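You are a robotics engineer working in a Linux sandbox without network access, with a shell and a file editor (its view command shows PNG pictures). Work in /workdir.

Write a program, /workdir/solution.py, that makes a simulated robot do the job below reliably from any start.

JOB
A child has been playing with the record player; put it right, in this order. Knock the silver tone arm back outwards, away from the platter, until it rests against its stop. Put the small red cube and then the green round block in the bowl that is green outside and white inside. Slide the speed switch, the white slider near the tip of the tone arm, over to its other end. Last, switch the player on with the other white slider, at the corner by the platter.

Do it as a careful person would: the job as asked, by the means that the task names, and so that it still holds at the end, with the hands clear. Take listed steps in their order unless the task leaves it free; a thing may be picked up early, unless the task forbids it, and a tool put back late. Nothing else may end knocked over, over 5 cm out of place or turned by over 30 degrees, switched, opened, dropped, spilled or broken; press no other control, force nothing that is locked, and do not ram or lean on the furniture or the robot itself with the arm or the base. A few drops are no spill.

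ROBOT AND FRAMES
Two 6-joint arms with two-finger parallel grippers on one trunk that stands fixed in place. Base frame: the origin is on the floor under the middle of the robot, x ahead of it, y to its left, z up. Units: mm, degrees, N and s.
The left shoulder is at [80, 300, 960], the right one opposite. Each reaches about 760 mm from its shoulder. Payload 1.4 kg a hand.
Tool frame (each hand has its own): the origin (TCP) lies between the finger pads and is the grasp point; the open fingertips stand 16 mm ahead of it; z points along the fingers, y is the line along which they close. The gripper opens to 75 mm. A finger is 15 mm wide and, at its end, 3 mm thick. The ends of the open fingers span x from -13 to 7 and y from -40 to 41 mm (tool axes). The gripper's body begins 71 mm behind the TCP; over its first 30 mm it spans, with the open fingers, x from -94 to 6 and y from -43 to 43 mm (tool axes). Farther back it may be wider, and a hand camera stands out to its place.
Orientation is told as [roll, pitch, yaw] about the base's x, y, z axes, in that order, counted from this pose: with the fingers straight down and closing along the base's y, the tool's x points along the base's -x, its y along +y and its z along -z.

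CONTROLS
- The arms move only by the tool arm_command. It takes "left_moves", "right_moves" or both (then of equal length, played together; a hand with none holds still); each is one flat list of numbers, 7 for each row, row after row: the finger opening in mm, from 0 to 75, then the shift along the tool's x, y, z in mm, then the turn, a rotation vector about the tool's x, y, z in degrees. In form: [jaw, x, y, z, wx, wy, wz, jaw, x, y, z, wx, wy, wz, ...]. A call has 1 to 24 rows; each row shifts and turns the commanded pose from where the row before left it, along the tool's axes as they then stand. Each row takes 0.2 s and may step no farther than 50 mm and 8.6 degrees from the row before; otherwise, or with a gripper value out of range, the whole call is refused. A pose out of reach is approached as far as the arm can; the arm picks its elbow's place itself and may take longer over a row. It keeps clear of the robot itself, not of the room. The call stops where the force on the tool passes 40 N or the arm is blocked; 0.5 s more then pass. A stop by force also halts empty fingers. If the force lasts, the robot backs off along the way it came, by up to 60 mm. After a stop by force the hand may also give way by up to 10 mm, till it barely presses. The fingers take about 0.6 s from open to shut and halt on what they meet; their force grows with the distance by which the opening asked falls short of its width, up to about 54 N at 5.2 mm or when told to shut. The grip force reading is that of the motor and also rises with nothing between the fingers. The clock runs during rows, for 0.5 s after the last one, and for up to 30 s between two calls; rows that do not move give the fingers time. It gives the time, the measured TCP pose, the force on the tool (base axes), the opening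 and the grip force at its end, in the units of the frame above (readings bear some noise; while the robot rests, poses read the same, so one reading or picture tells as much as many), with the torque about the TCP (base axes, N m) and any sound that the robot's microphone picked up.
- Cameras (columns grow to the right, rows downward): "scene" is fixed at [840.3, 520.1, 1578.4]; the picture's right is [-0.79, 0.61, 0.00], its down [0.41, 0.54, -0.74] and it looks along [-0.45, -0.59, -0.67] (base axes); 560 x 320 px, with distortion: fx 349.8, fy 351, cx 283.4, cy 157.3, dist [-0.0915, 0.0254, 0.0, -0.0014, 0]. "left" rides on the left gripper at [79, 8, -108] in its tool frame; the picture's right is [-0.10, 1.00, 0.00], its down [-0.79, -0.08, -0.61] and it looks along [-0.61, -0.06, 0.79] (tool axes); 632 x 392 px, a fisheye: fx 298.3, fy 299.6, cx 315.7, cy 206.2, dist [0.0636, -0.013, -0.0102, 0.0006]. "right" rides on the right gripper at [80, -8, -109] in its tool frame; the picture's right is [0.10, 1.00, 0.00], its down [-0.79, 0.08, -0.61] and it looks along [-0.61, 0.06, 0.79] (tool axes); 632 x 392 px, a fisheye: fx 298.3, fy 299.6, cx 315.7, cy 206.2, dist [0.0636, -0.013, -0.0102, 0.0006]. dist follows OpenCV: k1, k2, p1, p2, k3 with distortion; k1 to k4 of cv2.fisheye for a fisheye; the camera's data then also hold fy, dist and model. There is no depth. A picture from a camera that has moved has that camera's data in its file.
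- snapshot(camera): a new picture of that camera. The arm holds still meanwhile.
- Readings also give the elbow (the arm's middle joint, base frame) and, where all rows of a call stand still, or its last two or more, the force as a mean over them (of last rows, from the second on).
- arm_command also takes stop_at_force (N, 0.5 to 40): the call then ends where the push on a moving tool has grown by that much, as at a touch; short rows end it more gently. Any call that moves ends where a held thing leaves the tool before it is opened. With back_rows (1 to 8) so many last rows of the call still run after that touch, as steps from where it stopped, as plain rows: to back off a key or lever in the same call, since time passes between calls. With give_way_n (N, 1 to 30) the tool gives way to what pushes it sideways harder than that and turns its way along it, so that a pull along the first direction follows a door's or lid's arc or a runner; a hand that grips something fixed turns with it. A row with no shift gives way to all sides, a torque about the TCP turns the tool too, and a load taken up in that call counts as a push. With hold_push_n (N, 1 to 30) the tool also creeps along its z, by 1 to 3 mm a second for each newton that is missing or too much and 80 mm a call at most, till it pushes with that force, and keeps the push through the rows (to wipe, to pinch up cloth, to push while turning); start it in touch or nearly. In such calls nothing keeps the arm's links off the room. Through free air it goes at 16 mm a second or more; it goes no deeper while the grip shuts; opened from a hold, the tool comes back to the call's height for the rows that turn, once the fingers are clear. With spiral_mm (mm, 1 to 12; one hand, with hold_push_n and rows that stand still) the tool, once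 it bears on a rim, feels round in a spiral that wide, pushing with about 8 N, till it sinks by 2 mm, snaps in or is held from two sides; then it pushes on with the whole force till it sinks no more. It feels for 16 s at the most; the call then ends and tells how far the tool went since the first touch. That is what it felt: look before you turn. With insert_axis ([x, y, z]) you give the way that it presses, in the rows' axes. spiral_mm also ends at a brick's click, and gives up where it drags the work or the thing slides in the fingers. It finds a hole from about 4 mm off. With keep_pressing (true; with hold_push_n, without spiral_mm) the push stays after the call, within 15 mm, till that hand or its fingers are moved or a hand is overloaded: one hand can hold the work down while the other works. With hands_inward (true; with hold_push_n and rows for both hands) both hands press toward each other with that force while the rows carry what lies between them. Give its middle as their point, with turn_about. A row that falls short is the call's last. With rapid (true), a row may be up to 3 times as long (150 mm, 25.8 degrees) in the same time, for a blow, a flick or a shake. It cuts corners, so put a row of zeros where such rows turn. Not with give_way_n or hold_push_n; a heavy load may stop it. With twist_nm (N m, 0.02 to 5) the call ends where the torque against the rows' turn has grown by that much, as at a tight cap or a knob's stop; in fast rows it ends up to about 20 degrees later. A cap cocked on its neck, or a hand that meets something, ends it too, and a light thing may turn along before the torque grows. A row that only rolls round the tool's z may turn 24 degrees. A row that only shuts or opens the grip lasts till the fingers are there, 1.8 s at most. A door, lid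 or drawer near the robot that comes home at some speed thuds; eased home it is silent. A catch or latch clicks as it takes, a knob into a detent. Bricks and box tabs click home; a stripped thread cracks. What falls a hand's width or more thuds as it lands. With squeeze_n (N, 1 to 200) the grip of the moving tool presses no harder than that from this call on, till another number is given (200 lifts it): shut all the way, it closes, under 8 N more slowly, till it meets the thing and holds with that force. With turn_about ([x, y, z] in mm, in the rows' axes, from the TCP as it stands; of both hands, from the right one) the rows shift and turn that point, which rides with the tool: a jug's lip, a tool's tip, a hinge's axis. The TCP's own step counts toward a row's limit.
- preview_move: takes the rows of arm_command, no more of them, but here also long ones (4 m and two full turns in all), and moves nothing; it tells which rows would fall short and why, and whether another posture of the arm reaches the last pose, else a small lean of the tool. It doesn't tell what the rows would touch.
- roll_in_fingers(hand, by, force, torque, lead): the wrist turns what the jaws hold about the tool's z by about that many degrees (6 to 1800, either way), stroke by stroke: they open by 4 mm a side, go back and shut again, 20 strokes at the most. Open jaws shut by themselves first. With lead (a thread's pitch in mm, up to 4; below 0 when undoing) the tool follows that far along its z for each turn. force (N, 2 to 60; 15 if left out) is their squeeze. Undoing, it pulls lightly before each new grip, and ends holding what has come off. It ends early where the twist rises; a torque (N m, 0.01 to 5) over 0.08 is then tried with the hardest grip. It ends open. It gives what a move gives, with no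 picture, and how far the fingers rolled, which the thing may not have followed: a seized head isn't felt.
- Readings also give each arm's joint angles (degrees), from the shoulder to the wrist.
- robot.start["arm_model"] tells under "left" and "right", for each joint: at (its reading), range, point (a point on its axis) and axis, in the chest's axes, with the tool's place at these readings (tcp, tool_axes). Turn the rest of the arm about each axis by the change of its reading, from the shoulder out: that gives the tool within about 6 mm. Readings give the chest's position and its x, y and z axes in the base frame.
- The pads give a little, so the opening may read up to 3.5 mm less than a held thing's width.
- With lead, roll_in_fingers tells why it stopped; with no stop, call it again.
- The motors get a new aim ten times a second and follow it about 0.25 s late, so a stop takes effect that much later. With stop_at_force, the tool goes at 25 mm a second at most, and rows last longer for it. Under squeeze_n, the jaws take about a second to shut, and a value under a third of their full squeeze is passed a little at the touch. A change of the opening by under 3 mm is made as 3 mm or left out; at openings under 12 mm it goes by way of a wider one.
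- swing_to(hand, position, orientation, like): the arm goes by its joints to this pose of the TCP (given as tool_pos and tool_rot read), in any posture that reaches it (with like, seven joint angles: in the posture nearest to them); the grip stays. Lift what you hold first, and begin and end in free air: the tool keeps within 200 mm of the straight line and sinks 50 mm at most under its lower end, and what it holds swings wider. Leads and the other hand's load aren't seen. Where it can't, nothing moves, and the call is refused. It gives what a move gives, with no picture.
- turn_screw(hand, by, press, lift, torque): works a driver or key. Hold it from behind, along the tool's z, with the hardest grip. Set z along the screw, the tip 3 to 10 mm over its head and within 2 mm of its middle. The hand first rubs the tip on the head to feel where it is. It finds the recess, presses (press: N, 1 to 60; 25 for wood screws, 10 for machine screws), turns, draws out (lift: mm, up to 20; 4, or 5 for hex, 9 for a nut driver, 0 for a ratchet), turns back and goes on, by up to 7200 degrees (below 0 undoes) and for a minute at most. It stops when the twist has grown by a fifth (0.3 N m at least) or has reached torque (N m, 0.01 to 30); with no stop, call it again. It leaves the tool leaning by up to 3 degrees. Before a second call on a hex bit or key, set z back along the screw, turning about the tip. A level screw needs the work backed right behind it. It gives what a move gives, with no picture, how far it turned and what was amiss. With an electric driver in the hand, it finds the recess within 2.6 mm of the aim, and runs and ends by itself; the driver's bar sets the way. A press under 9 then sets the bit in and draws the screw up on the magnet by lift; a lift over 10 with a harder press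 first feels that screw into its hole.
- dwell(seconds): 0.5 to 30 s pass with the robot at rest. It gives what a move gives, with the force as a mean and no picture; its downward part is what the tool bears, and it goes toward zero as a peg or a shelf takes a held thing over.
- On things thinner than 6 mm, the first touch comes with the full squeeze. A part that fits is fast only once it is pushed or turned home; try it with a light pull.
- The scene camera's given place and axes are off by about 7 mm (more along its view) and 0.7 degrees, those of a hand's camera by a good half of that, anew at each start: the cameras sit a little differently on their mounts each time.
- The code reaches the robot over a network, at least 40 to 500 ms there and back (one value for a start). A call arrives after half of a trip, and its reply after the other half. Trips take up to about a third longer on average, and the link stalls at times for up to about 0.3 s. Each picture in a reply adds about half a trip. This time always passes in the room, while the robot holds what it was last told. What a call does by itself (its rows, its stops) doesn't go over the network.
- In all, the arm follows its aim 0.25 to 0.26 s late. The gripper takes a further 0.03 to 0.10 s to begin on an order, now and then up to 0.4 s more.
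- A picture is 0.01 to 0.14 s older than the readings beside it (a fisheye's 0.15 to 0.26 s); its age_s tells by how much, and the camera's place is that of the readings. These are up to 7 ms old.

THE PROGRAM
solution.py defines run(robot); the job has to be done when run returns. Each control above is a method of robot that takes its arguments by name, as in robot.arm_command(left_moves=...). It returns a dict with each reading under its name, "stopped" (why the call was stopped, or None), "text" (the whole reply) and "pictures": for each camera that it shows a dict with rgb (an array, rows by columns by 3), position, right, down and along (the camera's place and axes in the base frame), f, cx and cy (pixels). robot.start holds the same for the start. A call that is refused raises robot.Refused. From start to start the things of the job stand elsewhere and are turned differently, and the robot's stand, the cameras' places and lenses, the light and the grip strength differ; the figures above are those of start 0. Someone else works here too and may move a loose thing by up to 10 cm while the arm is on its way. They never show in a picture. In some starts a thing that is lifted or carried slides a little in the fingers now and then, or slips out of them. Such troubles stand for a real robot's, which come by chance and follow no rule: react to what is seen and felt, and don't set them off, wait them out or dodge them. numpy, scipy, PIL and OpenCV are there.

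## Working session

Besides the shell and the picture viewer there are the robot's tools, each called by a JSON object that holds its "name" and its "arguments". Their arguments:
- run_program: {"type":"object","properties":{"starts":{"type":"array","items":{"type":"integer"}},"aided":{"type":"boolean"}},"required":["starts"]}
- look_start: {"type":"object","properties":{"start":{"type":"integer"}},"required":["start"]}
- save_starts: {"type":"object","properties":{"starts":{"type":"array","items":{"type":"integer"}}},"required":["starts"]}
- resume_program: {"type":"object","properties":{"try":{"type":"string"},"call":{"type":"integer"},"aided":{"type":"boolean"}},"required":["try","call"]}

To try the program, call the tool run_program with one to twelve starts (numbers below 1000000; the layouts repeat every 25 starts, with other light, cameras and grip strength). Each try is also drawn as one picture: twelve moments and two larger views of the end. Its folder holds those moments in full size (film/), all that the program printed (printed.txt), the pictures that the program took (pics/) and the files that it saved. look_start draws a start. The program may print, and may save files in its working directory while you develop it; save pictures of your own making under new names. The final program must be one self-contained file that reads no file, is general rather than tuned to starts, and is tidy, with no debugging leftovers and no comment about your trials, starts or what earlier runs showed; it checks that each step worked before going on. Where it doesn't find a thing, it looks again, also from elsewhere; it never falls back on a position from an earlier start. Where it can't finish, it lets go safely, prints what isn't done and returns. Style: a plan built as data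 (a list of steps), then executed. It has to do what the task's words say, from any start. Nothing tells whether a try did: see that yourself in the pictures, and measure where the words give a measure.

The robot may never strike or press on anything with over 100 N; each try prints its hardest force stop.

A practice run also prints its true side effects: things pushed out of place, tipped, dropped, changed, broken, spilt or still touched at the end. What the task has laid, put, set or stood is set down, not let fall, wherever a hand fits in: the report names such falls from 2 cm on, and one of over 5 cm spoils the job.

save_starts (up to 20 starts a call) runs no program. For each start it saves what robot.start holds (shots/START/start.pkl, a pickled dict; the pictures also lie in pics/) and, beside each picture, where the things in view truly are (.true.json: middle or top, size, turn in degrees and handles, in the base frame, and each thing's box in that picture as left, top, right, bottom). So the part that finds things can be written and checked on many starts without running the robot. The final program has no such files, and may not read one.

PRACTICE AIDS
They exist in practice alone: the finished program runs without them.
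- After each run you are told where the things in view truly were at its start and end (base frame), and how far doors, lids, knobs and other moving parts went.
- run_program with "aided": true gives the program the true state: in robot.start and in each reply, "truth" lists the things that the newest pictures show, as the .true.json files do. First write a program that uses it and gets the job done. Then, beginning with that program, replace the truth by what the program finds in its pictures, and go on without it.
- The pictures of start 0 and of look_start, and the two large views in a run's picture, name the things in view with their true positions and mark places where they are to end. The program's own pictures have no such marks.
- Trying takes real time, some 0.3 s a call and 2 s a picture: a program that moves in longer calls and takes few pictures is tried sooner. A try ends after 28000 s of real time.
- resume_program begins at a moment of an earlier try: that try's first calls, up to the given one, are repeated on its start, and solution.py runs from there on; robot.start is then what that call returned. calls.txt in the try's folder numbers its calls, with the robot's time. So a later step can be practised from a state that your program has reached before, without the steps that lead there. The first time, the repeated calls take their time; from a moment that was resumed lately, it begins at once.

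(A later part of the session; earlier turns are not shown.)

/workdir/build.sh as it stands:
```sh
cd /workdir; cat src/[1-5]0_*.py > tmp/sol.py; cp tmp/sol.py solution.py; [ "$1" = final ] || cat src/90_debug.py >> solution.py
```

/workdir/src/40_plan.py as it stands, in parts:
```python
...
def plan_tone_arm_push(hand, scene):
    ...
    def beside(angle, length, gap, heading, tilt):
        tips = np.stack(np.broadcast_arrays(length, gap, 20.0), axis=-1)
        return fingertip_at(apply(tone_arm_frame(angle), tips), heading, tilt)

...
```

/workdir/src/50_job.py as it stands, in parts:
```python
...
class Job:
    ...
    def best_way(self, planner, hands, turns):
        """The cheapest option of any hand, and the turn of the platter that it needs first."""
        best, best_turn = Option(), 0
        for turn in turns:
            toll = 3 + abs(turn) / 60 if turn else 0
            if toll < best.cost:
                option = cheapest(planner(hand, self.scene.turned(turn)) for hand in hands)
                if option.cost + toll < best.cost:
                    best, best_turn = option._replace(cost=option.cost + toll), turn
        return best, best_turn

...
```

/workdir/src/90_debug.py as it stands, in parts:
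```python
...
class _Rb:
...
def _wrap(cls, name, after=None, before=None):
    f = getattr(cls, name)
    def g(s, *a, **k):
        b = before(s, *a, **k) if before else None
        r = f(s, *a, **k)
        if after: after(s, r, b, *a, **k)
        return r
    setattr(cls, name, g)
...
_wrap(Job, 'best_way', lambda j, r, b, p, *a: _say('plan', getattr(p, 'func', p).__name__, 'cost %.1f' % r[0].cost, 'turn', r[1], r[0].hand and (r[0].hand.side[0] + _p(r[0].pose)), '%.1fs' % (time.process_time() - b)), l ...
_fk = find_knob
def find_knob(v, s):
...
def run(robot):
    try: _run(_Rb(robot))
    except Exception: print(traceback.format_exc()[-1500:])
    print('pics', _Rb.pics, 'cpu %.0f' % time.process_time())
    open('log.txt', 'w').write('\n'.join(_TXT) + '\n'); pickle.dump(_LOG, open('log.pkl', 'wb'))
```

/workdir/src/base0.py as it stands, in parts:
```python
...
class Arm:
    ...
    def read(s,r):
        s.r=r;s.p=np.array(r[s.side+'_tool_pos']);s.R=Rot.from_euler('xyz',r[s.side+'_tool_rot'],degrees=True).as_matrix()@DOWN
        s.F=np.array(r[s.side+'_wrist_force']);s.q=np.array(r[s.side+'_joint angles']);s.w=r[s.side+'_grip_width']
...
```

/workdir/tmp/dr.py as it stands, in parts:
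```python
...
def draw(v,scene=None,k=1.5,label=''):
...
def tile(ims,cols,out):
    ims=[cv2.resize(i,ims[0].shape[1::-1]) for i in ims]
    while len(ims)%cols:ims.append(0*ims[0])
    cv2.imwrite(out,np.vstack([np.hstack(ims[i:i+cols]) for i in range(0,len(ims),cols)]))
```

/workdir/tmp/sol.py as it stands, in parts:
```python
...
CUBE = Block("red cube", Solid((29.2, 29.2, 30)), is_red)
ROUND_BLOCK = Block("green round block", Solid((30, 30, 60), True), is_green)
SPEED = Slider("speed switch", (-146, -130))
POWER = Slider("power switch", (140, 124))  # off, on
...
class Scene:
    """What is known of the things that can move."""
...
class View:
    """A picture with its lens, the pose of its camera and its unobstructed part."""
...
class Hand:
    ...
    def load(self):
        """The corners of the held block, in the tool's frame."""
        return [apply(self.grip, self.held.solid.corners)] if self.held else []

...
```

{"name": "run_program", "arguments": {"starts": [3], "aided": true}}

```text
start 3: the program ran to its end; ended at 193 s after 53 calls; force stops 0; side effects: none; picture: runs/007_start3/film.png
truly, at the start (base frame, mm): record player tone arm middle [730.0, 69.0, 902.0], turned to 22.0 degrees (shut 0.0, open 47.0); cube block middle [719.0, 172.0, 904.0], turned 103.0 degrees; cereal bowl middle [605.0, -155.0, 838.0], turned 116.0 degrees; round block middle [604.0, 302.0, 919.0], turned -146.0 degrees; record player speed switch middle [549.0, 75.0, 878.0], slid to 16.0 (shut 0.0, open 16.0); record player power switch middle [518.0, 359.0, 878.0], slid to 0.0 (shut 0.0, open 16.0); cassette recorder record button middle [624.0, -293.0, 862.0], slid to -0.0 (shut 0.0, open 3.0); cassette recorder rewind button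 middle [627.0, -323.0, 862.0], slid to -0.0 (shut 0.0, open 3.0); cassette recorder play button middle [630.0, -353.0, 862.0], slid to -0.0 (shut 0.0, open 3.0); cassette recorder stop button middle [634.0, -382.0, 862.0], slid to -0.0 (shut 0.0, open 3.0); cassette recorder eject button middle [637.0, -412.0, 862.0], slid to -0.0 (shut 0.0, open 3.0); record player platter middle [672.0, 235.0, 881.0], turned to -0.0 degrees (shut 0.0, open 360.0); record player middle [676.0, 196.0, 849.0], turned -84.0 degrees; cassette middle [614.0, -530.0, 808.0], turned -78.0 degrees; cassette recorder middle [735.0, -341.0, 831.0], turned -84.0 degrees; cassette recorder lid middle [749.0, -340.0, 862.0], turned to 0.4 degrees (shut 0.0, open 95.0)
truly, at the end (base frame, mm): record player tone arm middle [730.0, 69.0, 902.0], turned to 22.0 degrees (shut 0.0, open 47.0); cube block middle [719.0, 172.0, 904.0], turned 103.0 degrees; cereal bowl middle [605.0, -155.0, 838.0], turned 116.0 degrees; round block middle [604.0, 302.0, 919.0], turned -146.0 degrees; record player speed switch middle [549.0, 75.0, 878.0], slid to 16.0 (shut 0.0, open 16.0); record player power switch middle [518.0, 359.0, 878.0], slid to 0.0 (shut 0.0, open 16.0); cassette recorder record button middle [624.0, -293.0, 862.0], slid to -0.0 (shut 0.0, open 3.0); cassette recorder rewind button middle [627.0, -323.0, 862.0], slid to -0.0 (shut 0.0, open 3.0); cassette recorder play button middle [630.0, -353.0, 862.0], slid to -0.0 (shut 0.0, open 3.0); cassette recorder stop button middle [634.0, -382.0, 862.0], slid to -0.0 (shut 0.0, open 3.0); cassette recorder eject button middle [637.0, -412.0, 862.0], slid to -0.0 (shut 0.0, open 3.0); record player platter middle [672.0, 235.0, 881.0], turned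 to -0.0 degrees (shut 0.0, open 360.0); record player middle [676.0, 196.0, 849.0], turned -84.0 degrees; cassette recorder lid middle [749.0, -340.0, 862.0], turned to 0.4 degrees (shut 0.0, open 95.0); cassette recorder middle [735.0, -341.0, 831.0], turned -84.0 degrees; cassette middle [614.0, -530.0, 808.0], turned -78.0 degrees
truly, parts that move: record player tone arm turns from 0 (shut) to 47 (open) degrees: 22 at the start, 22 to 22 on the way, 22 at the end; record player speed switch slides from 0 (shut) to 16 (open) mm: 16 at the start, 16 to 16 on the way, 16 at the end; record player power switch slides from 0 (shut) to 16 (open) mm: 0 at the start, 0 to 0 on the way, 0 at the end; cassette recorder record button slides from 0 (shut) to 3 (open) mm: -0 at the start, -0 to -0 on the way, -0 at the end; cassette recorder rewind button slides from 0 (shut) to 3 (open) mm: -0 at the start, -0 to -0 on the way, -0 at the end; cassette recorder play button slides from 0 (shut) to 3 (open) mm: -0 at the start, -0 to -0 on the way, -0 at the end; cassette recorder stop button slides from 0 (shut) to 3 (open) mm: -0 at the start, -0 to -0 on the way, -0 at the end; cassette recorder eject button slides from 0 (shut) to 3 (open) mm: -0 at the start, -0 to -0 on the way, -0 at the end
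53 Not done: knock the tone arm back to its stop.
53 Not done: put the red cube in the bowl.
53 Not done: put the green round block in the bowl.
53 Not done: slide the speed switch to its other end.
53 Not done: switch the player on.
53 pics 16 cpu 70
```

```bash
cd /workdir && head -40 runs/007_start3/log.txt | cut -c1-220; cat > tmp/show.py <<'E'
from dr import *
import pickle,sys
N={b.name:b for b in(CUBE,ROUND_BLOCK,SPEED,POWER)}
def view(e):
    v=View(e['pic']);v.free=np.unpackbits(e['free']).reshape(v.free.shape)>0;v.pose=e['pose'];return v
def scene(e):
    if 'scene' not in e:return None
    a,b,bl,ib,k=e['scene'];return Scene(a,b,{N[n]:p for n,p in bl.items()},{N[n] for n in ib},knobs={N[n]:p for n,p in k.items()})
if __name__=='__main__':
    L=pickle.load(open(f'runs/{sys.argv[1]}/log.pkl','rb'));I=[int(i) for i in sys.argv[2:]]
    tile([draw(view(L[i]),scene(L[i]),1 if len(I)>2 else 1.4,str(i)) for i in I],min(len(I),2 if len(I)<5 else 3),'tmp/m0.png')
E
```

```text
0|0    SCENE sees arm21.2 bowl[-109.8,-379.1,-0.5] gre[-60.7,74.0,45.0]y0 up1.00 red[40.3,-68.1,30.0]y5 up1.00
3|5  look#0 l [-228.0,89.4,177.3]h-8 t41 d [-1.2,7.9,-11.6] 1.8 227 0.70
3|5    sees arm21.6 bowl[-112.5,-376.1,1.0] gre[-60.5,74.4,45.0]y15 up1.00 power140.5 red[39.0,-67.9,29.9]y12 up1.00
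4|5  look#1 r [-289.1,-507.2,175.7]h-6 t40 d [2.8,8.8,-17.9] 3.2 110 0.65
4|5    sees arm21.9 bowl[-107.8,-379.4,-1.7] gre[-62.5,69.9,45.1]y1 up1.00 red[39.2,-68.4,30.0]y4 up1.00
4|5 plan plan_tone_arm_push cost 6.4 turn 0 l[-59.4,-155.9,35.8]h-20 t48 7.4s
5|20   move l [-82.6,-147.4,80.8]h-20 t48 miss [0.2,-0.6,0.9] F[-3.9,1.7,-0.9] w0.0
6|20  look#2 l [-78.9,-145.0,79.9]h-20 t48 d [3.5,3.0,-1.8] 0.6 132 0.51
6|20    sees bowl[-112.8,-375.0,-0.0] red[41.4,-68.6,30.1]y2 up1.00
6|20 plan plan_tone_arm_push cost 4.9 turn 0 l[-59.4,-155.9,35.8]h-20 t48 4.9s
7|28   move l [-59.4,-155.9,35.8]h-20 t48 miss [0.9,-1.0,0.9] F[-6.9,2.7,0.1] w0.0
8|34   move l [-63.1,-205.1,35.8]h-20 t48 miss [0.4,0.0,-0.3] F[-7.3,3.8,-1.7] w0.0
9|34  look#3 l [-63.3,-205.1,35.2]h-20 t48 d [-0.6,-0.0,-0.4] 0.3 100 0.47
10|37   push miss [-5.0,-21.6,5.9] [-2.5,-0.5,-2.2] F[0.9,1.6,0.7] w0.0
11|38   relax [-67.5,-225.7,41.8]h-22 t49 F[-2.2,0.3,-0.2] w0.0
12|42   move l [-89.9,-211.2,87.2]h-22 t49 miss [-2.1,0.7,-6.4] F[5.3,-2.3,-0.6] w0.0
13|45   move l [-139.0,-115.8,180.9]h-27 t36 miss [2.0,-0.2,0.4] F[-2.9,0.2,-1.1] w74.5
14|45  look#4 l [-139.0,-118.8,182.2]h-27 t36 d [-2.1,-2.8,0.9] 0.1 108 0.49
14|45    sees arm21.9 bowl[-110.4,-379.5,-1.0] red[39.5,-67.9,30.1]y9 up1.00
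14|45 plan plan_tone_arm_push cost 6.4 turn 0 l[-59.4,-155.9,35.8]h-20 t48 7.7s
15|57   move l [-82.7,-147.4,80.8]h-20 t48 miss [-2.3,-0.3,-7.2] F[0.8,0.1,1.2] w0.0
16|57  look#5 l [-83.2,-146.2,72.4]h-20 t47 d [1.8,1.6,-1.2] 0.1 141 0.51
16|57    sees bowl[-111.6,-376.3,-1.1] red[41.8,-68.6,30.1]y1 up1.00
16|57 plan plan_tone_arm_push cost 4.9 turn 0 l[-59.4,-155.9,35.8]h-20 t48 5.0s
17|65   move l [-59.4,-155.9,35.8]h-20 t48 miss [0.6,0.6,-0.4] F[-6.8,2.5,0.1] w0.0
18|71   move l [-63.1,-205.1,35.8]h-20 t48 miss [0.4,-0.5,-0.8] F[-6.5,3.8,-0.2] w0.0
19|71  look#6 l [-62.2,-205.0,34.8]h-20 t48 d [0.5,0.6,-0.2] 0.2 99 0.46
20|74   push miss [-5.1,-19.3,1.3] [-2.2,-0.1,-2.2] F[-1.5,1.5,1.0] w0.0
21|75   relax [-67.8,-223.4,37.0]h-22 t49 F[-1.1,0.3,-0.3] w0.0
22|79   move l [-91.3,-209.6,82.3]h-22 t49 miss [-1.6,0.8,-6.3] F[5.7,-2.9,0.1] w0.0
23|82   move l [-139.2,-116.4,180.9]h-27 t36 miss [0.9,-0.2,-1.0] F[-3.8,0.9,-1.8] w74.3
24|82  look#7 l [-139.9,-118.4,180.9]h-27 t36 d [-1.6,-1.8,1.0] 0.0 113 0.50
24|82    sees arm21.9 bowl[-109.9,-380.0,-1.6] red[39.5,-68.1,30.1]y9 up1.00
24|82 plan plan_tone_arm_push cost 6.4 turn 0 l[-59.4,-156.0,35.8]h-20 t48 7.5s
25|93   move l [-82.7,-147.6,80.8]h-20 t48 miss [-2.8,1.5,-4.8] F[-0.3,0.9,2.4] w0.0
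26|93  look#8 l [-83.9,-143.9,75.4]h-20 t47 d [1.6,2.1,-0.7] 0.2 139 0.51
26|93    sees bowl[-111.4,-376.5,-1.2] red[41.3,-68.9,30.2]y1 up1.00
26|93 plan plan_tone_arm_push cost 4.9 turn 0 l[-59.4,-156.0,35.8]h-20 t48 4.9s
27|102   move l [-59.4,-156.0,35.8]h-20 t48 miss [1.5,0.5,0.1] F[-6.3,2.1,-0.5] w0.0
28|108   move l [-63.1,-205.1,35.8]h-20 t48 miss [-0.9,-0.9,0.8] F[-6.3,4.3,-1.9] w0.0
```

```bash
cd /workdir && python3 - <<'E'
p='src/40_plan.py';s=open(p).read()
s=s.replace("np.broadcast_arrays(length, gap, 20.0)","np.broadcast_arrays(length, -gap, 19.0)")
open(p,'w').write(s)
p='src/50_job.py';s=open(p).read()
s=s.replace("            if toll < best.cost:\n","            if toll + 3 < best.cost:\n")
open(p,'w').write(s)
p='src/90_debug.py';s=open(p).read()
s=s.replace("_fk = find_knob","""_MOV = []
_wrap(Hand, '_send', lambda h, r, b, aims, **k: _MOV.append((_Rb.n, h.side, b, np.array(aims), h.reading, h.trim, _Rb.last[h.side + '_wrist_force'])), lambda h, *a, **k: (h.aim, h.reading))
_fk = find_knob""").replace("pickle.dump(_LOG, open('log.pkl', 'wb'))","pickle.dump(_LOG, open('log.pkl', 'wb')); pickle.dump(_MOV, open('mov.pkl', 'wb'))")
open(p,'w').write(s)
E
sh build.sh
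```

```text
(no output)
```

{"name": "run_program", "arguments": {"starts": [3], "aided": true}}

```text
start 3: the program ran to its end; ended at 342 s after 138 calls; force stops 0; side effects: none; picture: runs/008_start3/film.png
truly, at the start (base frame, mm): record player tone arm middle [730.0, 69.0, 902.0], turned to 22.0 degrees (shut 0.0, open 47.0); cube block middle [719.0, 172.0, 904.0], turned 103.0 degrees; cereal bowl middle [605.0, -155.0, 838.0], turned 116.0 degrees; round block middle [604.0, 302.0, 919.0], turned -146.0 degrees; record player speed switch middle [549.0, 75.0, 878.0], slid to 16.0 (shut 0.0, open 16.0); record player power switch middle [518.0, 359.0, 878.0], slid to 0.0 (shut 0.0, open 16.0); cassette recorder record button middle [624.0, -293.0, 862.0], slid to -0.0 (shut 0.0, open 3.0); cassette recorder rewind button middle [627.0, -323.0, 862.0], slid to -0.0 (shut 0.0, open 3.0); cassette recorder play button middle [630.0, -353.0, 862.0], slid to -0.0 (shut 0.0, open 3.0); cassette recorder stop button middle [634.0, -382.0, 862.0], slid to -0.0 (shut 0.0, open 3.0); cassette recorder eject button middle [637.0, -412.0, 862.0], slid to -0.0 (shut 0.0, open 3.0); record player platter middle [672.0, 235.0, 881.0], turned to -0.0 degrees (shut 0.0, open 360.0); record player middle [676.0, 196.0, 849.0], turned -84.0 degrees; cassette middle [614.0, -530.0, 808.0], turned -78.0 degrees; cassette recorder middle [735.0, -341.0, 831.0], turned -84.0 degrees; cassette recorder lid middle [749.0, -340.0, 862.0], turned to 0.4 degrees (shut 0.0, open 95.0)
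truly, at the end (base frame, mm): record player tone arm middle [728.0, 40.0, 902.0], turned to 0.0 degrees (shut 0.0, open 47.0); cube block middle [617.0, -155.0, 827.0], turned 118.0 degrees; cereal bowl middle [604.0, -155.0, 838.0], turned 119.0 degrees; round block middle [586.0, -162.0, 842.0], turned 130.0 degrees; record player speed switch middle [547.0, 91.0, 878.0], slid to 0.0 (shut 0.0, open 16.0); record player power switch middle [519.0, 344.0, 878.0], slid to 16.0 (shut 0.0, open 16.0); cassette recorder record button middle [624.0, -293.0, 862.0], slid to -0.0 (shut 0.0, open 3.0); cassette recorder rewind button middle [627.0, -323.0, 862.0], slid to -0.0 (shut 0.0, open 3.0); cassette recorder play button middle [630.0, -353.0, 862.0], slid to -0.0 (shut 0.0, open 3.0); cassette recorder stop button middle [634.0, -382.0, 862.0], slid to -0.0 (shut 0.0, open 3.0); cassette recorder eject button middle [637.0, -412.0, 862.0], slid to -0.0 (shut 0.0, open 3.0); record player platter middle [672.0, 235.0, 881.0], turned to 3645.6 degrees (shut 0.0, open 360.0); record player middle [676.0, 196.0, 849.0], turned -84.0 degrees; cassette recorder lid middle [749.0, -340.0, 862.0], turned to 0.4 degrees (shut 0.0, open 95.0); cassette recorder middle [735.0, -341.0, 831.0], turned -84.0 degrees; cassette middle [614.0, -530.0, 808.0], turned -78.0 degrees
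truly, parts that move: record player tone arm turns from 0 (shut) to 47 (open) degrees: 22 at the start, -0 to 22 on the way, 0 at the end; record player speed switch slides from 0 (shut) to 16 (open) mm: 16 at the start, -0 to 16 on the way, 0 at the end; record player power switch slides from 0 (shut) to 16 (open) mm: 0 at the start, 0 to 16 on the way, 16 at the end; cassette recorder record button slides from 0 (shut) to 3 (open) mm: -0 at the start, -0 to -0 on the way, -0 at the end; cassette recorder rewind button slides from 0 (shut) to 3 (open) mm: -0 at the start, -0 to -0 on the way, -0 at the end; cassette recorder play button slides from 0 (shut) to 3 (open) mm: -0 at the start, -0 to -0 on the way, -0 at the end; cassette recorder stop button slides from 0 (shut) to 3 (open) mm: -0 at the start, -0 to -0 on the way, -0 at the end; cassette recorder eject button slides from 0 (shut) to 3 (open) mm: -0 at the start, -0 to -0 on the way, -0 at the end
33 Trouble: no hand can get there.
138 pics 31 cpu 26
```

```bash
cd /workdir && cut -c1-170 runs/008_start3/log.txt | sed 's/ up1.00//g; s/plan plan_/P /' | tail -n +6
```

```text
4|5 P tone_arm_push cost 4.5 turn 0 l[-65.5,-104.9,35.9]h-30 t40 0.6s
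5|12   move l [-86.9,-92.6,80.9]h-30 t40 miss [-0.9,0.9,0.9] F[-5.6,2.1,-1.4] w0.0
6|12  look#2 l [-84.9,-90.4,82.8]h-30 t40 d [2.9,1.3,1.0] 0.8 174 0.59
6|12    sees bowl[-109.8,-379.5,-1.7] red[41.8,-68.3,29.6]y9 speed-145.5
6|12 P tone_arm_push cost 3.0 turn 0 l[-65.5,-104.9,35.9]h-30 t40 0.6s
7|17   move l [-65.5,-104.9,35.9]h-30 t40 miss [0.9,-0.3,0.9] F[-6.8,1.8,-0.7] w0.0
9|25   move l [-87.5,-192.8,35.9]h-30 t40 miss [1.7,7.3,-0.0] F[-7.9,5.6,-0.7] w0.0
10|25  look#3 l [-83.4,-184.0,34.7]h-29 t39 d [2.4,1.5,-1.2] 0.4 157 0.65
11|28   push miss [3.9,6.9,-0.9] [0.4,-0.8,0.6] F[6.8,0.3,3.1] w0.0
12|30   relax [-82.5,-183.4,34.5]h-29 t40 F[-0.8,0.8,-0.1] w0.0
13|33   move l [-106.5,-167.7,80.7]h-29 t41 miss [-2.5,-0.2,-5.1] F[5.3,-3.3,0.4] w0.0
14|36   move l [-170.7,-98.9,189.6]h-27 t40 miss [-0.5,-0.5,0.8] F[0.1,-1.3,-2.0] w75.0
15|36  look#4 l [-172.1,-102.6,189.7]h-28 t40 d [-1.0,-3.2,-0.7] 0.6 103 0.46
15|36    sees arm0.4 bowl[-110.5,-379.0,-0.9] gre[-61.6,73.4,45.1]y2 red[39.2,-67.8,30.0]y9 speed-145.4
15|36 >>> Done: knock the tone arm back to its stop.
15|36 P grasp cost 8.5 turn -30 l[-2.8,-77.3,36.0]h-21 t48 1.0s
15|36 P platter_stroke cost 4.5 turn 0 l[-88.3,-61.4,32.8]h-20 t28 1.8s
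15|36 P platter_stroke cost 4.5 turn 0 l[-88.3,-61.4,32.8]h-20 t28 1.7s
16|45   move l [-111.5,-52.7,77.8]h-20 t28 miss [-0.6,0.2,-0.3] F[-7.4,1.7,-1.8] w0.0
17|45  look#5 l [-110.6,-53.6,79.3]h-20 t28 d [1.5,-1.0,1.8] 0.4 213 0.49
17|45    sees arm-1.8 bowl[-110.0,-379.2,-1.2] gre[-59.0,74.6,44.0]y2 red[41.3,-68.4,29.7]y10 speed-145.2
17|45 P platter_stroke cost 3.0 turn 0 l[-88.3,-61.4,32.8]h-20 t28 1.7s
18|50   move l [-90.8,-60.4,37.8]h-20 t28 miss [0.9,-1.2,0.6] F[-6.6,1.3,-0.4] w0.0
19|52   move l [-88.3,-61.4,32.8]h-20 t28 miss [-2.1,-0.2,0.5] F[-6.8,0.9,2.9] w0.0
20|56   move l [-108.0,-10.3,32.8]h-16 t28 miss [-1.6,-0.8,0.7] F[3.2,-0.4,3.6] w0.0
21|58   relax [-109.8,-12.4,34.0]h-16 t28 F[-3.1,0.5,-0.5] w0.0
22|61   move l [-133.6,-5.4,79.0]h-16 t28 miss [-2.9,1.2,-3.1] F[5.6,-1.2,0.0] w0.0
23|61  look#6 l [-135.9,-3.7,75.4]h-16 t28 d [0.6,0.5,-0.5] 0.1 273 0.62
23|61    sees arm-1.5 bowl[-111.0,-377.5,-0.3] gre[-15.2,94.0,44.8]y89 power139.3 speed-145.5
24|65   move l [-114.3,-48.9,189.6]h-19 t40 miss [-0.5,-0.9,-1.1] F[-5.8,2.4,-4.8] w74.8
25|65  look#7 l [-115.9,-48.4,188.2]h-19 t39 d [-1.1,1.4,-0.2] 0.3 102 0.41
25|65    sees arm-0.7 bowl[-110.1,-379.3,-1.7] gre[-16.5,93.6,44.8]y2 red[1.0,-79.1,30.1]y64
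25|65 P grasp cost 5.1 turn 0 l[-1.7,-77.8,36.1]h-26 t48 0.0s
26|68   move l [-24.0,-67.0,81.1]h-26 t48 miss [0.9,-0.1,-0.3] F[-8.1,1.5,-0.7] w53.6
27|68  look#8 l [-24.4,-68.1,80.8]h-26 t48 d [-1.3,-1.0,-0.1] 0.2 171 0.56
27|68    sees bowl[-111.1,-378.0,-1.1] red[0.7,-79.3,30.9]y66
27|68 P grasp cost 3.5 turn 0 l[-2.0,-78.1,36.9]h-24 t48 0.0s
28|72   move l [-2.0,-78.1,36.9]h-24 t48 miss [0.1,-1.1,-0.1] F[-7.4,2.3,-0.6] w53.6
29|74   jaws 0 [-1.7,-79.2,37.3]h-24 t48 F[-9.0,2.3,0.3] w29.2
30|77   move l [-16.7,-72.4,67.3]h-24 t48 miss [-2.4,2.2,-6.8] F[7.8,-1.9,0.6] w29.2
30|77 P bowl_drop cost 95.9 turn 0 l[-129.0,-342.2,-21.5]h-46 t48 0.0s
32|85   move l [-149.4,-321.0,63.5]h-46 t48 miss [0.1,-0.8,-0.8] F[-7.5,5.5,-0.9] w29.2
33|85  look#9 l [-149.3,-321.8,62.7]h-46 t48 d [0.0,0.0,0.0] 0.0 34 0.97
33|85    sees bowl[-114.8,-384.3,2.5]
33|85 P bowl_drop cost inf turn 0 None 0.0s
33|85 >>> Trouble: no hand can get there.
33|85 P deck_drop cost 7.1 turn 0 l[-111.2,-131.3,18.5]h30 t48 0.3s
35|94   move l [-132.6,-143.7,63.5]h30 t48 miss [-0.5,1.7,-5.7] F[0.3,-1.6,1.0] w29.2
36|94  look#10 l [-130.1,-145.5,55.9]h30 t48 d [3.0,-3.4,-1.9] 0.3 221 0.57
36|94    knob speed switch -146.7
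36|94    sees speed-146.7
36|94 P deck_drop cost 5.6 turn 0 l[-111.2,-131.3,18.5]h30 t48 0.3s
37|98   move l [-111.2,-131.3,25.5]h30 t48 miss [-1.9,1.9,-5.2] F[-0.9,0.9,0.3] w29.2
38|99   move l [-111.2,-131.3,25.5]h30 t48 miss [-0.2,-2.3,6.3] F[-4.8,3.3,-1.9] w29.2
39|101   move l [-111.2,-131.3,25.5]h30 t48 miss [-1.6,1.7,-4.9] F[3.3,-2.2,0.9] w29.2
40|103   move l [-111.2,-131.3,25.5]h30 t48 miss [0.7,-2.0,6.0] F[2.6,-2.5,0.3] w29.2
41|106   move l [-111.2,-131.3,14.5]h30 t48 miss [0.5,0.4,3.3] F[2.3,-2.0,5.7] w29.2
42|108   relax [-110.9,-131.4,18.5]h30 t48 F[1.8,-2.4,0.8] w29.2
43|109   jaws 53 [-111.1,-131.6,17.4]h30 t48 F[1.2,-0.7,0.6] w53.1
44|112   move l [-132.5,-143.9,62.4]h30 t48 miss [0.5,-1.1,-1.9] F[1.3,-0.5,-1.8] w53.1
44|112 P grasp cost 2.5 turn 0 r[-111.6,-131.8,18.1]h30 t48 0.1s
45|117   move l [-224.9,86.8,174.9]h-8 t41 miss [1.3,0.3,3.8] F[0.5,-1.1,-2.1] w75.0
47|124   move r [-133.0,-144.1,63.1]h30 t48 miss [0.6,-0.3,1.3] F[-5.3,-5.6,-1.5] w54.1
48|124  look#11 r [-125.1,-157.1,62.7]h29 t48 d [7.4,-12.6,-1.7] 0.6 191 0.58
48|124    sees red[-108.7,-130.9,11.3]y30
48|124 P grasp cost 2.5 turn 0 r[-111.3,-132.4,17.3]h30 t48 0.1s
49|129   move r [-111.3,-132.4,17.3]h30 t48 miss [0.3,0.1,0.8] F[-7.2,-5.1,-1.3] w54.1
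50|130   jaws 0 [-107.8,-130.4,19.6]h30 t49 F[3.2,2.2,2.9] w29.2
51|133   move r [-122.1,-138.5,49.6]h30 t49 miss [-2.2,-1.4,-7.3] F[6.5,4.8,-0.5] w29.2
51|133 P bowl_drop cost 6.5 turn 0 r[-88.9,-380.4,-30.1]h9 t41 0.4s
53|142   move r [-113.3,-384.1,54.9]h9 t41 miss [1.6,-0.5,0.8] F[-4.7,-1.8,0.2] w29.2
54|142  look#12 r [-111.2,-378.1,59.6]h9 t41 d [0.6,6.5,3.8] 0.2 114 0.51
54|142    knob speed switch -146.1
54|142    sees bowl[-108.6,-379.9,-1.3] speed-146.1
54|142 P bowl_drop cost 5.0 turn 0 r[-82.7,-375.8,-33.8]h9 t41 0.4s
55|148   move r [-82.7,-375.8,-26.8]h9 t41 miss [-3.2,-1.7,-3.7] F[-2.1,-0.1,0.8] w29.2
56|149   move r [-82.7,-375.8,-26.8]h9 t41 miss [1.0,1.5,4.1] F[-6.6,-2.2,0.2] w29.2
57|151   move r [-82.7,-375.8,-26.8]h9 t41 miss [-0.5,-0.9,-1.6] F[4.0,1.7,4.3] w29.2
58|153   move r [-82.7,-375.8,-37.8]h9 t41 miss [0.5,1.8,8.5] F[-0.4,0.5,5.0] w29.2
59|155   relax [-82.3,-374.7,-27.8]h9 t42 F[-2.7,-0.5,0.9] w29.2
60|157   jaws 47 [-82.2,-374.9,-27.8]h9 t42 F[-3.3,-0.7,0.0] w47.1
61|161   move r [-107.9,-379.0,57.2]h9 t42 miss [1.6,-0.1,1.8] F[1.8,-0.3,-1.6] w47.1
62|164   move r [-177.3,-379.3,161.0]h9 t28 miss [0.6,0.5,0.5] F[-6.3,-3.4,-4.4] w75.0
63|164  look#13 r [-175.1,-380.9,158.9]h9 t28 d [1.6,-2.1,-2.5] 0.3 187 0.73
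63|164    sees arm0.1 bowl[-107.6,-379.7,-3.1] gre[-7.5,93.2,45.0]y5 red[-96.5,-381.2,-48.2]y20 up0.99 IN
63|164 >>> Done: put the red cube in the bowl.
63|164 P grasp cost 4.7 turn 0 l[-10.5,93.3,61.0]h-4 t40 0.1s
64|168   move r [-290.6,-508.6,167.5]h-6 t39 miss [-0.6,0.3,0.2] F[4.3,0.9,2.2] w75.0
65|172   move l [-35.2,94.9,106.0]h-4 t40 miss [1.4,2.6,-1.7] F[-6.6,-0.6,-3.0] w54.1
66|172  look#14 l [-36.5,98.1,106.3]h-4 t40 d [-2.7,0.6,2.0] 0.8 142 0.50
66|172    sees arm-3.0 gre[-6.5,95.1,44.2]y88
66|172 P grasp cost 3.2 turn 0 l[-9.4,95.3,60.2]h-4 t40 0.1s
67|176   move l [-9.4,95.3,60.2]h-4 t40 miss [1.7,-1.0,-0.2] F[-7.4,0.5,-0.8] w54.1
68|178   jaws 0 [-6.3,94.5,60.2]h-4 t40 F[-8.1,-0.4,-0.1] w28.5
69|180   move l [-22.8,95.5,90.2]h-4 t40 miss [-2.5,1.1,-8.5] F[5.4,-0.2,0.0] w28.5
69|180 P deck_drop cost 3.7 turn 0 l[-126.1,-113.9,43.1]h-30 t40 0.3s
70|186   move l [-147.6,-101.5,88.1]h-30 t40 miss [-3.7,1.8,-6.2] F[0.1,0.4,-1.0] w28.5
71|186  look#15 l [-148.2,-97.0,80.2]h-30 t39 d [3.0,2.6,-1.7] 0.8 241 0.68
71|186    sees bowl[-108.8,-379.6,-1.5] speed-145.8
71|186 P deck_drop cost 2.2 turn 0 l[-126.1,-113.9,43.1]h-30 t40 0.3s
72|190   move l [-126.1,-113.9,50.1]h-30 t40 miss [0.0,1.0,-3.0] F[-5.0,2.2,-0.6] w28.5
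73|192   move l [-126.1,-113.9,50.1]h-30 t40 miss [-0.5,0.4,-2.1] F[2.3,-0.3,-1.1] w28.5
74|193   move l [-126.1,-113.9,50.1]h-30 t40 miss [-0.4,-0.1,-1.8] F[2.9,-0.9,-0.8] w28.5
75|196   move l [-126.1,-113.9,39.1]h-30 t40 miss [1.0,-0.4,1.5] F[1.5,-0.7,3.1] w28.5
76|198   move l [-126.1,-113.9,36.1]h-30 t40 miss [2.1,-1.2,4.5] F[2.3,0.0,5.4] w28.5
77|199   relax [-123.8,-115.0,41.4]h-30 t41 F[2.4,0.1,0.8] w28.5
78|201   jaws 52 [-123.7,-114.7,41.4]h-30 t41 F[2.4,-0.6,1.5] w52.7
79|204   move l [-145.1,-102.3,86.4]h-30 t41 miss [-1.9,2.7,-2.2] F[3.0,-1.7,0.8] w52.7
79|204 P grasp cost 2.5 turn 0 r[-126.3,-116.6,41.5]h34 t48 0.1s
80|208   move l [-226.1,90.1,174.6]h-8 t41 miss [-1.2,1.1,-0.6] F[2.0,-1.0,0.9] w74.5
82|216   move r [-146.9,-130.3,86.5]h34 t48 miss [1.2,-0.5,0.7] F[-5.1,-5.4,-1.7] w54.1
83|216  look#16 r [-146.0,-134.3,84.9]h33 t48 d [-0.3,-3.5,-2.3] 0.5 201 0.60
83|216    knob speed switch -147.1
83|216    sees gre[-123.7,-115.8,27.2]y7 speed-147.1
83|216 P grasp cost 1.0 turn 0 r[-126.2,-117.5,43.2]h34 t48 0.1s
84|220   move r [-126.2,-117.5,43.2]h34 t48 miss [1.7,1.1,3.5] F[-6.5,-6.1,-1.0] w54.1
85|221   move r [-126.2,-117.5,43.2]h34 t48 miss [-1.1,-1.6,-6.1] F[4.0,3.8,0.0] w54.1
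86|223   move r [-126.2,-117.5,43.2]h34 t48 miss [3.0,1.9,8.9] F[-0.6,-1.0,-1.5] w54.1
87|225   move r [-126.2,-117.5,43.2]h34 t48 miss [-2.2,-1.4,-11.1] F[1.0,1.0,-0.8] w54.1
88|226   jaws 0 [-128.2,-119.1,32.2]h33 t47 F[2.1,1.6,0.3] w29.0
89|229   move r [-141.9,-128.2,62.2]h33 t47 miss [-1.3,-2.7,-5.5] F[6.6,6.1,0.6] w29.0
89|229 P bowl_drop cost 14.4 turn 0 r[-137.9,-384.4,-24.1]h9 t47 0.5s
91|237   move r [-165.5,-389.0,60.9]h9 t47 miss [-1.7,-0.8,-2.1] F[4.0,2.4,0.1] w29.0
92|237  look#17 r [-166.2,-384.0,62.0]h10 t47 d [1.0,5.8,3.1] 0.6 123 0.53
92|237    knob speed switch -146.5
92|237    sees bowl[-106.9,-379.0,-1.7] red[-97.3,-382.2,-46.9]y15 IN speed-146.5
92|237 P bowl_drop cost 14.5 turn 0 r[-136.0,-383.8,-24.3]h9 t47 0.6s
93|243   move r [-136.0,-383.8,-17.3]h9 t47 miss [-2.9,-0.1,-2.5] F[-2.4,-1.0,1.2] w29.0
94|244   move r [-136.0,-383.8,-17.3]h9 t47 miss [3.6,1.3,5.3] F[-4.8,-1.4,-0.2] w29.0
95|246   move r [-136.0,-383.8,-17.3]h9 t47 miss [-2.2,-0.3,-2.0] F[0.3,0.9,0.8] w29.0
96|248   move r [-136.0,-383.8,-17.3]h9 t47 miss [3.4,0.0,4.4] F[-3.6,-0.7,-0.8] w29.0
97|250   move r [-136.0,-383.8,-28.3]h9 t47 miss [2.6,1.8,2.3] F[-0.9,-0.9,2.7] w29.0
98|253   move r [-136.0,-383.8,-31.3]h9 t47 miss [3.7,0.6,4.0] F[-2.6,-1.7,2.2] w29.0
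99|254   relax [-132.2,-383.3,-26.7]h9 t48 F[-0.9,0.3,0.8] w29.0
100|256   jaws 47 [-130.2,-382.3,-25.2]h10 t48 F[-0.2,1.0,-0.5] w46.9
101|260   move r [-157.3,-386.9,59.8]h10 t48 miss [0.7,-1.3,1.9] F[0.5,-0.1,-2.9] w46.9
102|263   move r [-191.8,-382.5,152.3]h9 t24 miss [0.4,-1.1,-1.8] F[-6.1,-2.4,-3.7] w75.0
103|263  look#18 r [-190.3,-385.8,148.7]h9 t24 d [1.0,-2.3,-1.9] 0.3 179 0.72
103|263    sees bowl[-108.7,-378.9,-3.3] gre[-130.0,-385.2,-32.0]y0 IN
103|263 >>> Done: put the green round block in the bowl.
104|268   move r [-239.0,-189.3,179.0]h33 t36 miss [3.1,-0.6,0.7] F[-4.6,-5.0,-5.0] w75.0
105|268  look#19 r [-236.7,-192.4,179.6]h33 t36 d [-0.9,-2.5,-0.2] 0.4 217 0.77
105|268    sees arm-0.2 bowl[-107.9,-380.6,-3.3] speed-146.7
105|268 P slide cost 3.6 turn 0 l[-142.7,-144.7,17.0]h0 t24 0.1s
106|274   move r [-290.6,-508.4,166.5]h-6 t39 miss [-1.0,-0.1,-0.4] F[1.1,2.4,1.3] w75.0
107|279   move l [-167.5,-144.7,62.0]h0 t24 miss [0.3,-0.1,0.5] F[-6.1,3.4,-1.3] w32.2
108|279  look#20 l [-165.6,-146.2,62.4]h-0 t24 d [1.7,-1.4,-0.1] 0.2 267 0.79
108|279    sees bowl[-108.9,-379.7,-2.5] speed-146.2
108|279 P slide cost 2.1 turn 0 l[-142.7,-144.2,17.0]h0 t24 0.1s
109|283   move l [-142.7,-144.2,17.0]h0 t24 miss [1.8,0.2,0.6] F[-6.0,2.7,-0.3] w32.2
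110|286   move l [-142.7,-116.8,17.0]h0 t24 miss [1.2,-14.6,0.5] F[7.1,-6.0,0.4] w32.4
111|286  look#21 l [-142.7,-134.5,16.9]h-1 t25 d [-1.2,-3.1,-0.6] 0.3 240 0.67
111|286    knob speed switch -146.0
112|289   push miss [-1.2,-6.1,2.9] [1.1,0.2,0.2] F[-3.3,-1.2,-1.7] w32.4
113|289  look#22 l [-143.9,-123.8,20.8]h0 t24 d [0.1,-0.9,0.9] 0.1 248 0.66
113|289    knob speed switch -134.7
114|292   push miss [-0.5,-1.4,3.5] [1.6,0.3,0.4] F[2.5,-7.7,2.8] w32.7
115|292  look#23 l [-143.9,-119.3,20.9]h0 t24 d [-0.6,-1.1,0.4] 0.1 252 0.66
115|292    knob speed switch -130.3
116|295   push miss [-0.8,-0.5,2.7] [0.4,0.1,-0.1] F[4.1,-10.0,3.7] w32.9
117|298   relax [-144.4,-121.9,19.3]h-0 t24 F[-4.1,2.4,-1.8] w32.2
118|301   move l [-167.5,-121.8,63.5]h-0 t24 miss [-3.7,2.1,-3.4] F[-0.6,0.8,-2.2] w32.2
119|304   move l [-201.0,-112.8,163.9]h-30 t28 miss [-0.6,1.0,5.8] F[-1.1,-0.1,-2.3] w74.5
120|304  look#24 l [-204.0,-111.9,170.5]h-31 t28 d [-2.4,-0.1,0.8] 0.6 198 0.59
120|304    sees arm0.0 bowl[-112.2,-377.8,0.1] gre[-123.3,-397.8,-29.1]y13 up0.78 IN red[-101.8,-376.1,-43.8]y23 IN speed-129.6
120|304 >>> Done: slide the speed switch to its other end.
121|310   move l [-167.3,123.0,147.9]h0 t20 miss [0.2,0.5,-0.9] F[-3.9,-0.6,-2.3] w74.5
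122|310  look#25 l [-167.9,122.4,149.1]h0 t20 d [-0.8,-1.1,2.1] 0.6 205 0.61
122|310    sees arm-1.1 power140.1
122|310 P slide cost 3.0 turn 0 l[-144.0,138.1,16.8]h0 t28 0.1s
123|313   move l [-168.7,138.1,61.8]h0 t28 miss [-1.0,0.3,-0.5] F[5.2,0.6,0.6] w32.2
124|313  look#26 l [-169.2,138.4,59.8]h0 t28 d [0.5,-0.0,-1.5] 0.2 200 0.65
124|313    sees power140.2
124|313 P slide cost 1.5 turn 0 l[-144.0,138.2,16.8]h0 t28 0.1s
125|316   move l [-144.0,138.2,16.8]h0 t28 miss [4.0,-0.8,2.1] F[-0.8,0.3,1.5] w32.2
126|318   move l [-144.0,138.2,16.8]h0 t28 miss [-1.5,1.3,0.0] F[3.7,0.3,0.1] w32.2
127|322   move l [-144.0,110.8,16.8]h0 t28 miss [-1.5,14.0,-0.1] F[-5.3,2.5,0.3] w32.2
128|322  look#27 l [-144.6,128.4,16.8]h1 t28 d [0.9,3.6,0.1] 0.3 175 0.61
128|322    knob power switch 139.6
129|324   push miss [-0.4,5.1,-0.1] [-1.5,0.5,-0.8] F[-1.3,3.1,1.5] w32.2
130|324  look#28 l [-143.9,116.3,16.2]h-1 t28 d [0.5,0.5,-0.5] 0.1 180 0.59
130|324    knob power switch 126.9
131|327   push miss [0.0,1.3,-0.6] [-0.8,0.0,-0.5] F[1.4,4.3,2.7] w32.4
132|327  look#29 l [-143.7,113.1,15.8]h-0 t28 d [0.2,1.1,-0.5] 0.2 182 0.59
132|327    knob power switch 124.1
133|330   push miss [0.5,0.8,-1.2] [-0.4,-0.1,-0.1] F[1.5,8.7,2.7] w32.9
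134|332   relax [-143.3,115.6,15.6]h0 t28 F[-2.5,0.9,-1.4] w32.2
135|335   move l [-169.8,115.4,61.4]h0 t28 miss [-4.9,0.3,-3.6] F[-0.2,-0.5,-3.3] w32.2
136|338   move l [-167.3,122.9,147.9]h0 t20 miss [-0.2,1.2,-1.1] F[-5.3,-1.2,-3.1] w75.0
137|338  look#30 l [-168.3,124.1,148.5]h0 t20 d [-0.8,-0.0,1.7] 0.2 197 0.59
137|338    sees arm-1.7 power124.1
137|338 >>> Done: switch the player on.
138|342   move l [-227.7,87.0,176.7]h-8 t41 miss [-1.8,-0.2,0.0] F[3.3,0.4,3.6] w75.0
138|342 >>> pics 31 cpu 26
```

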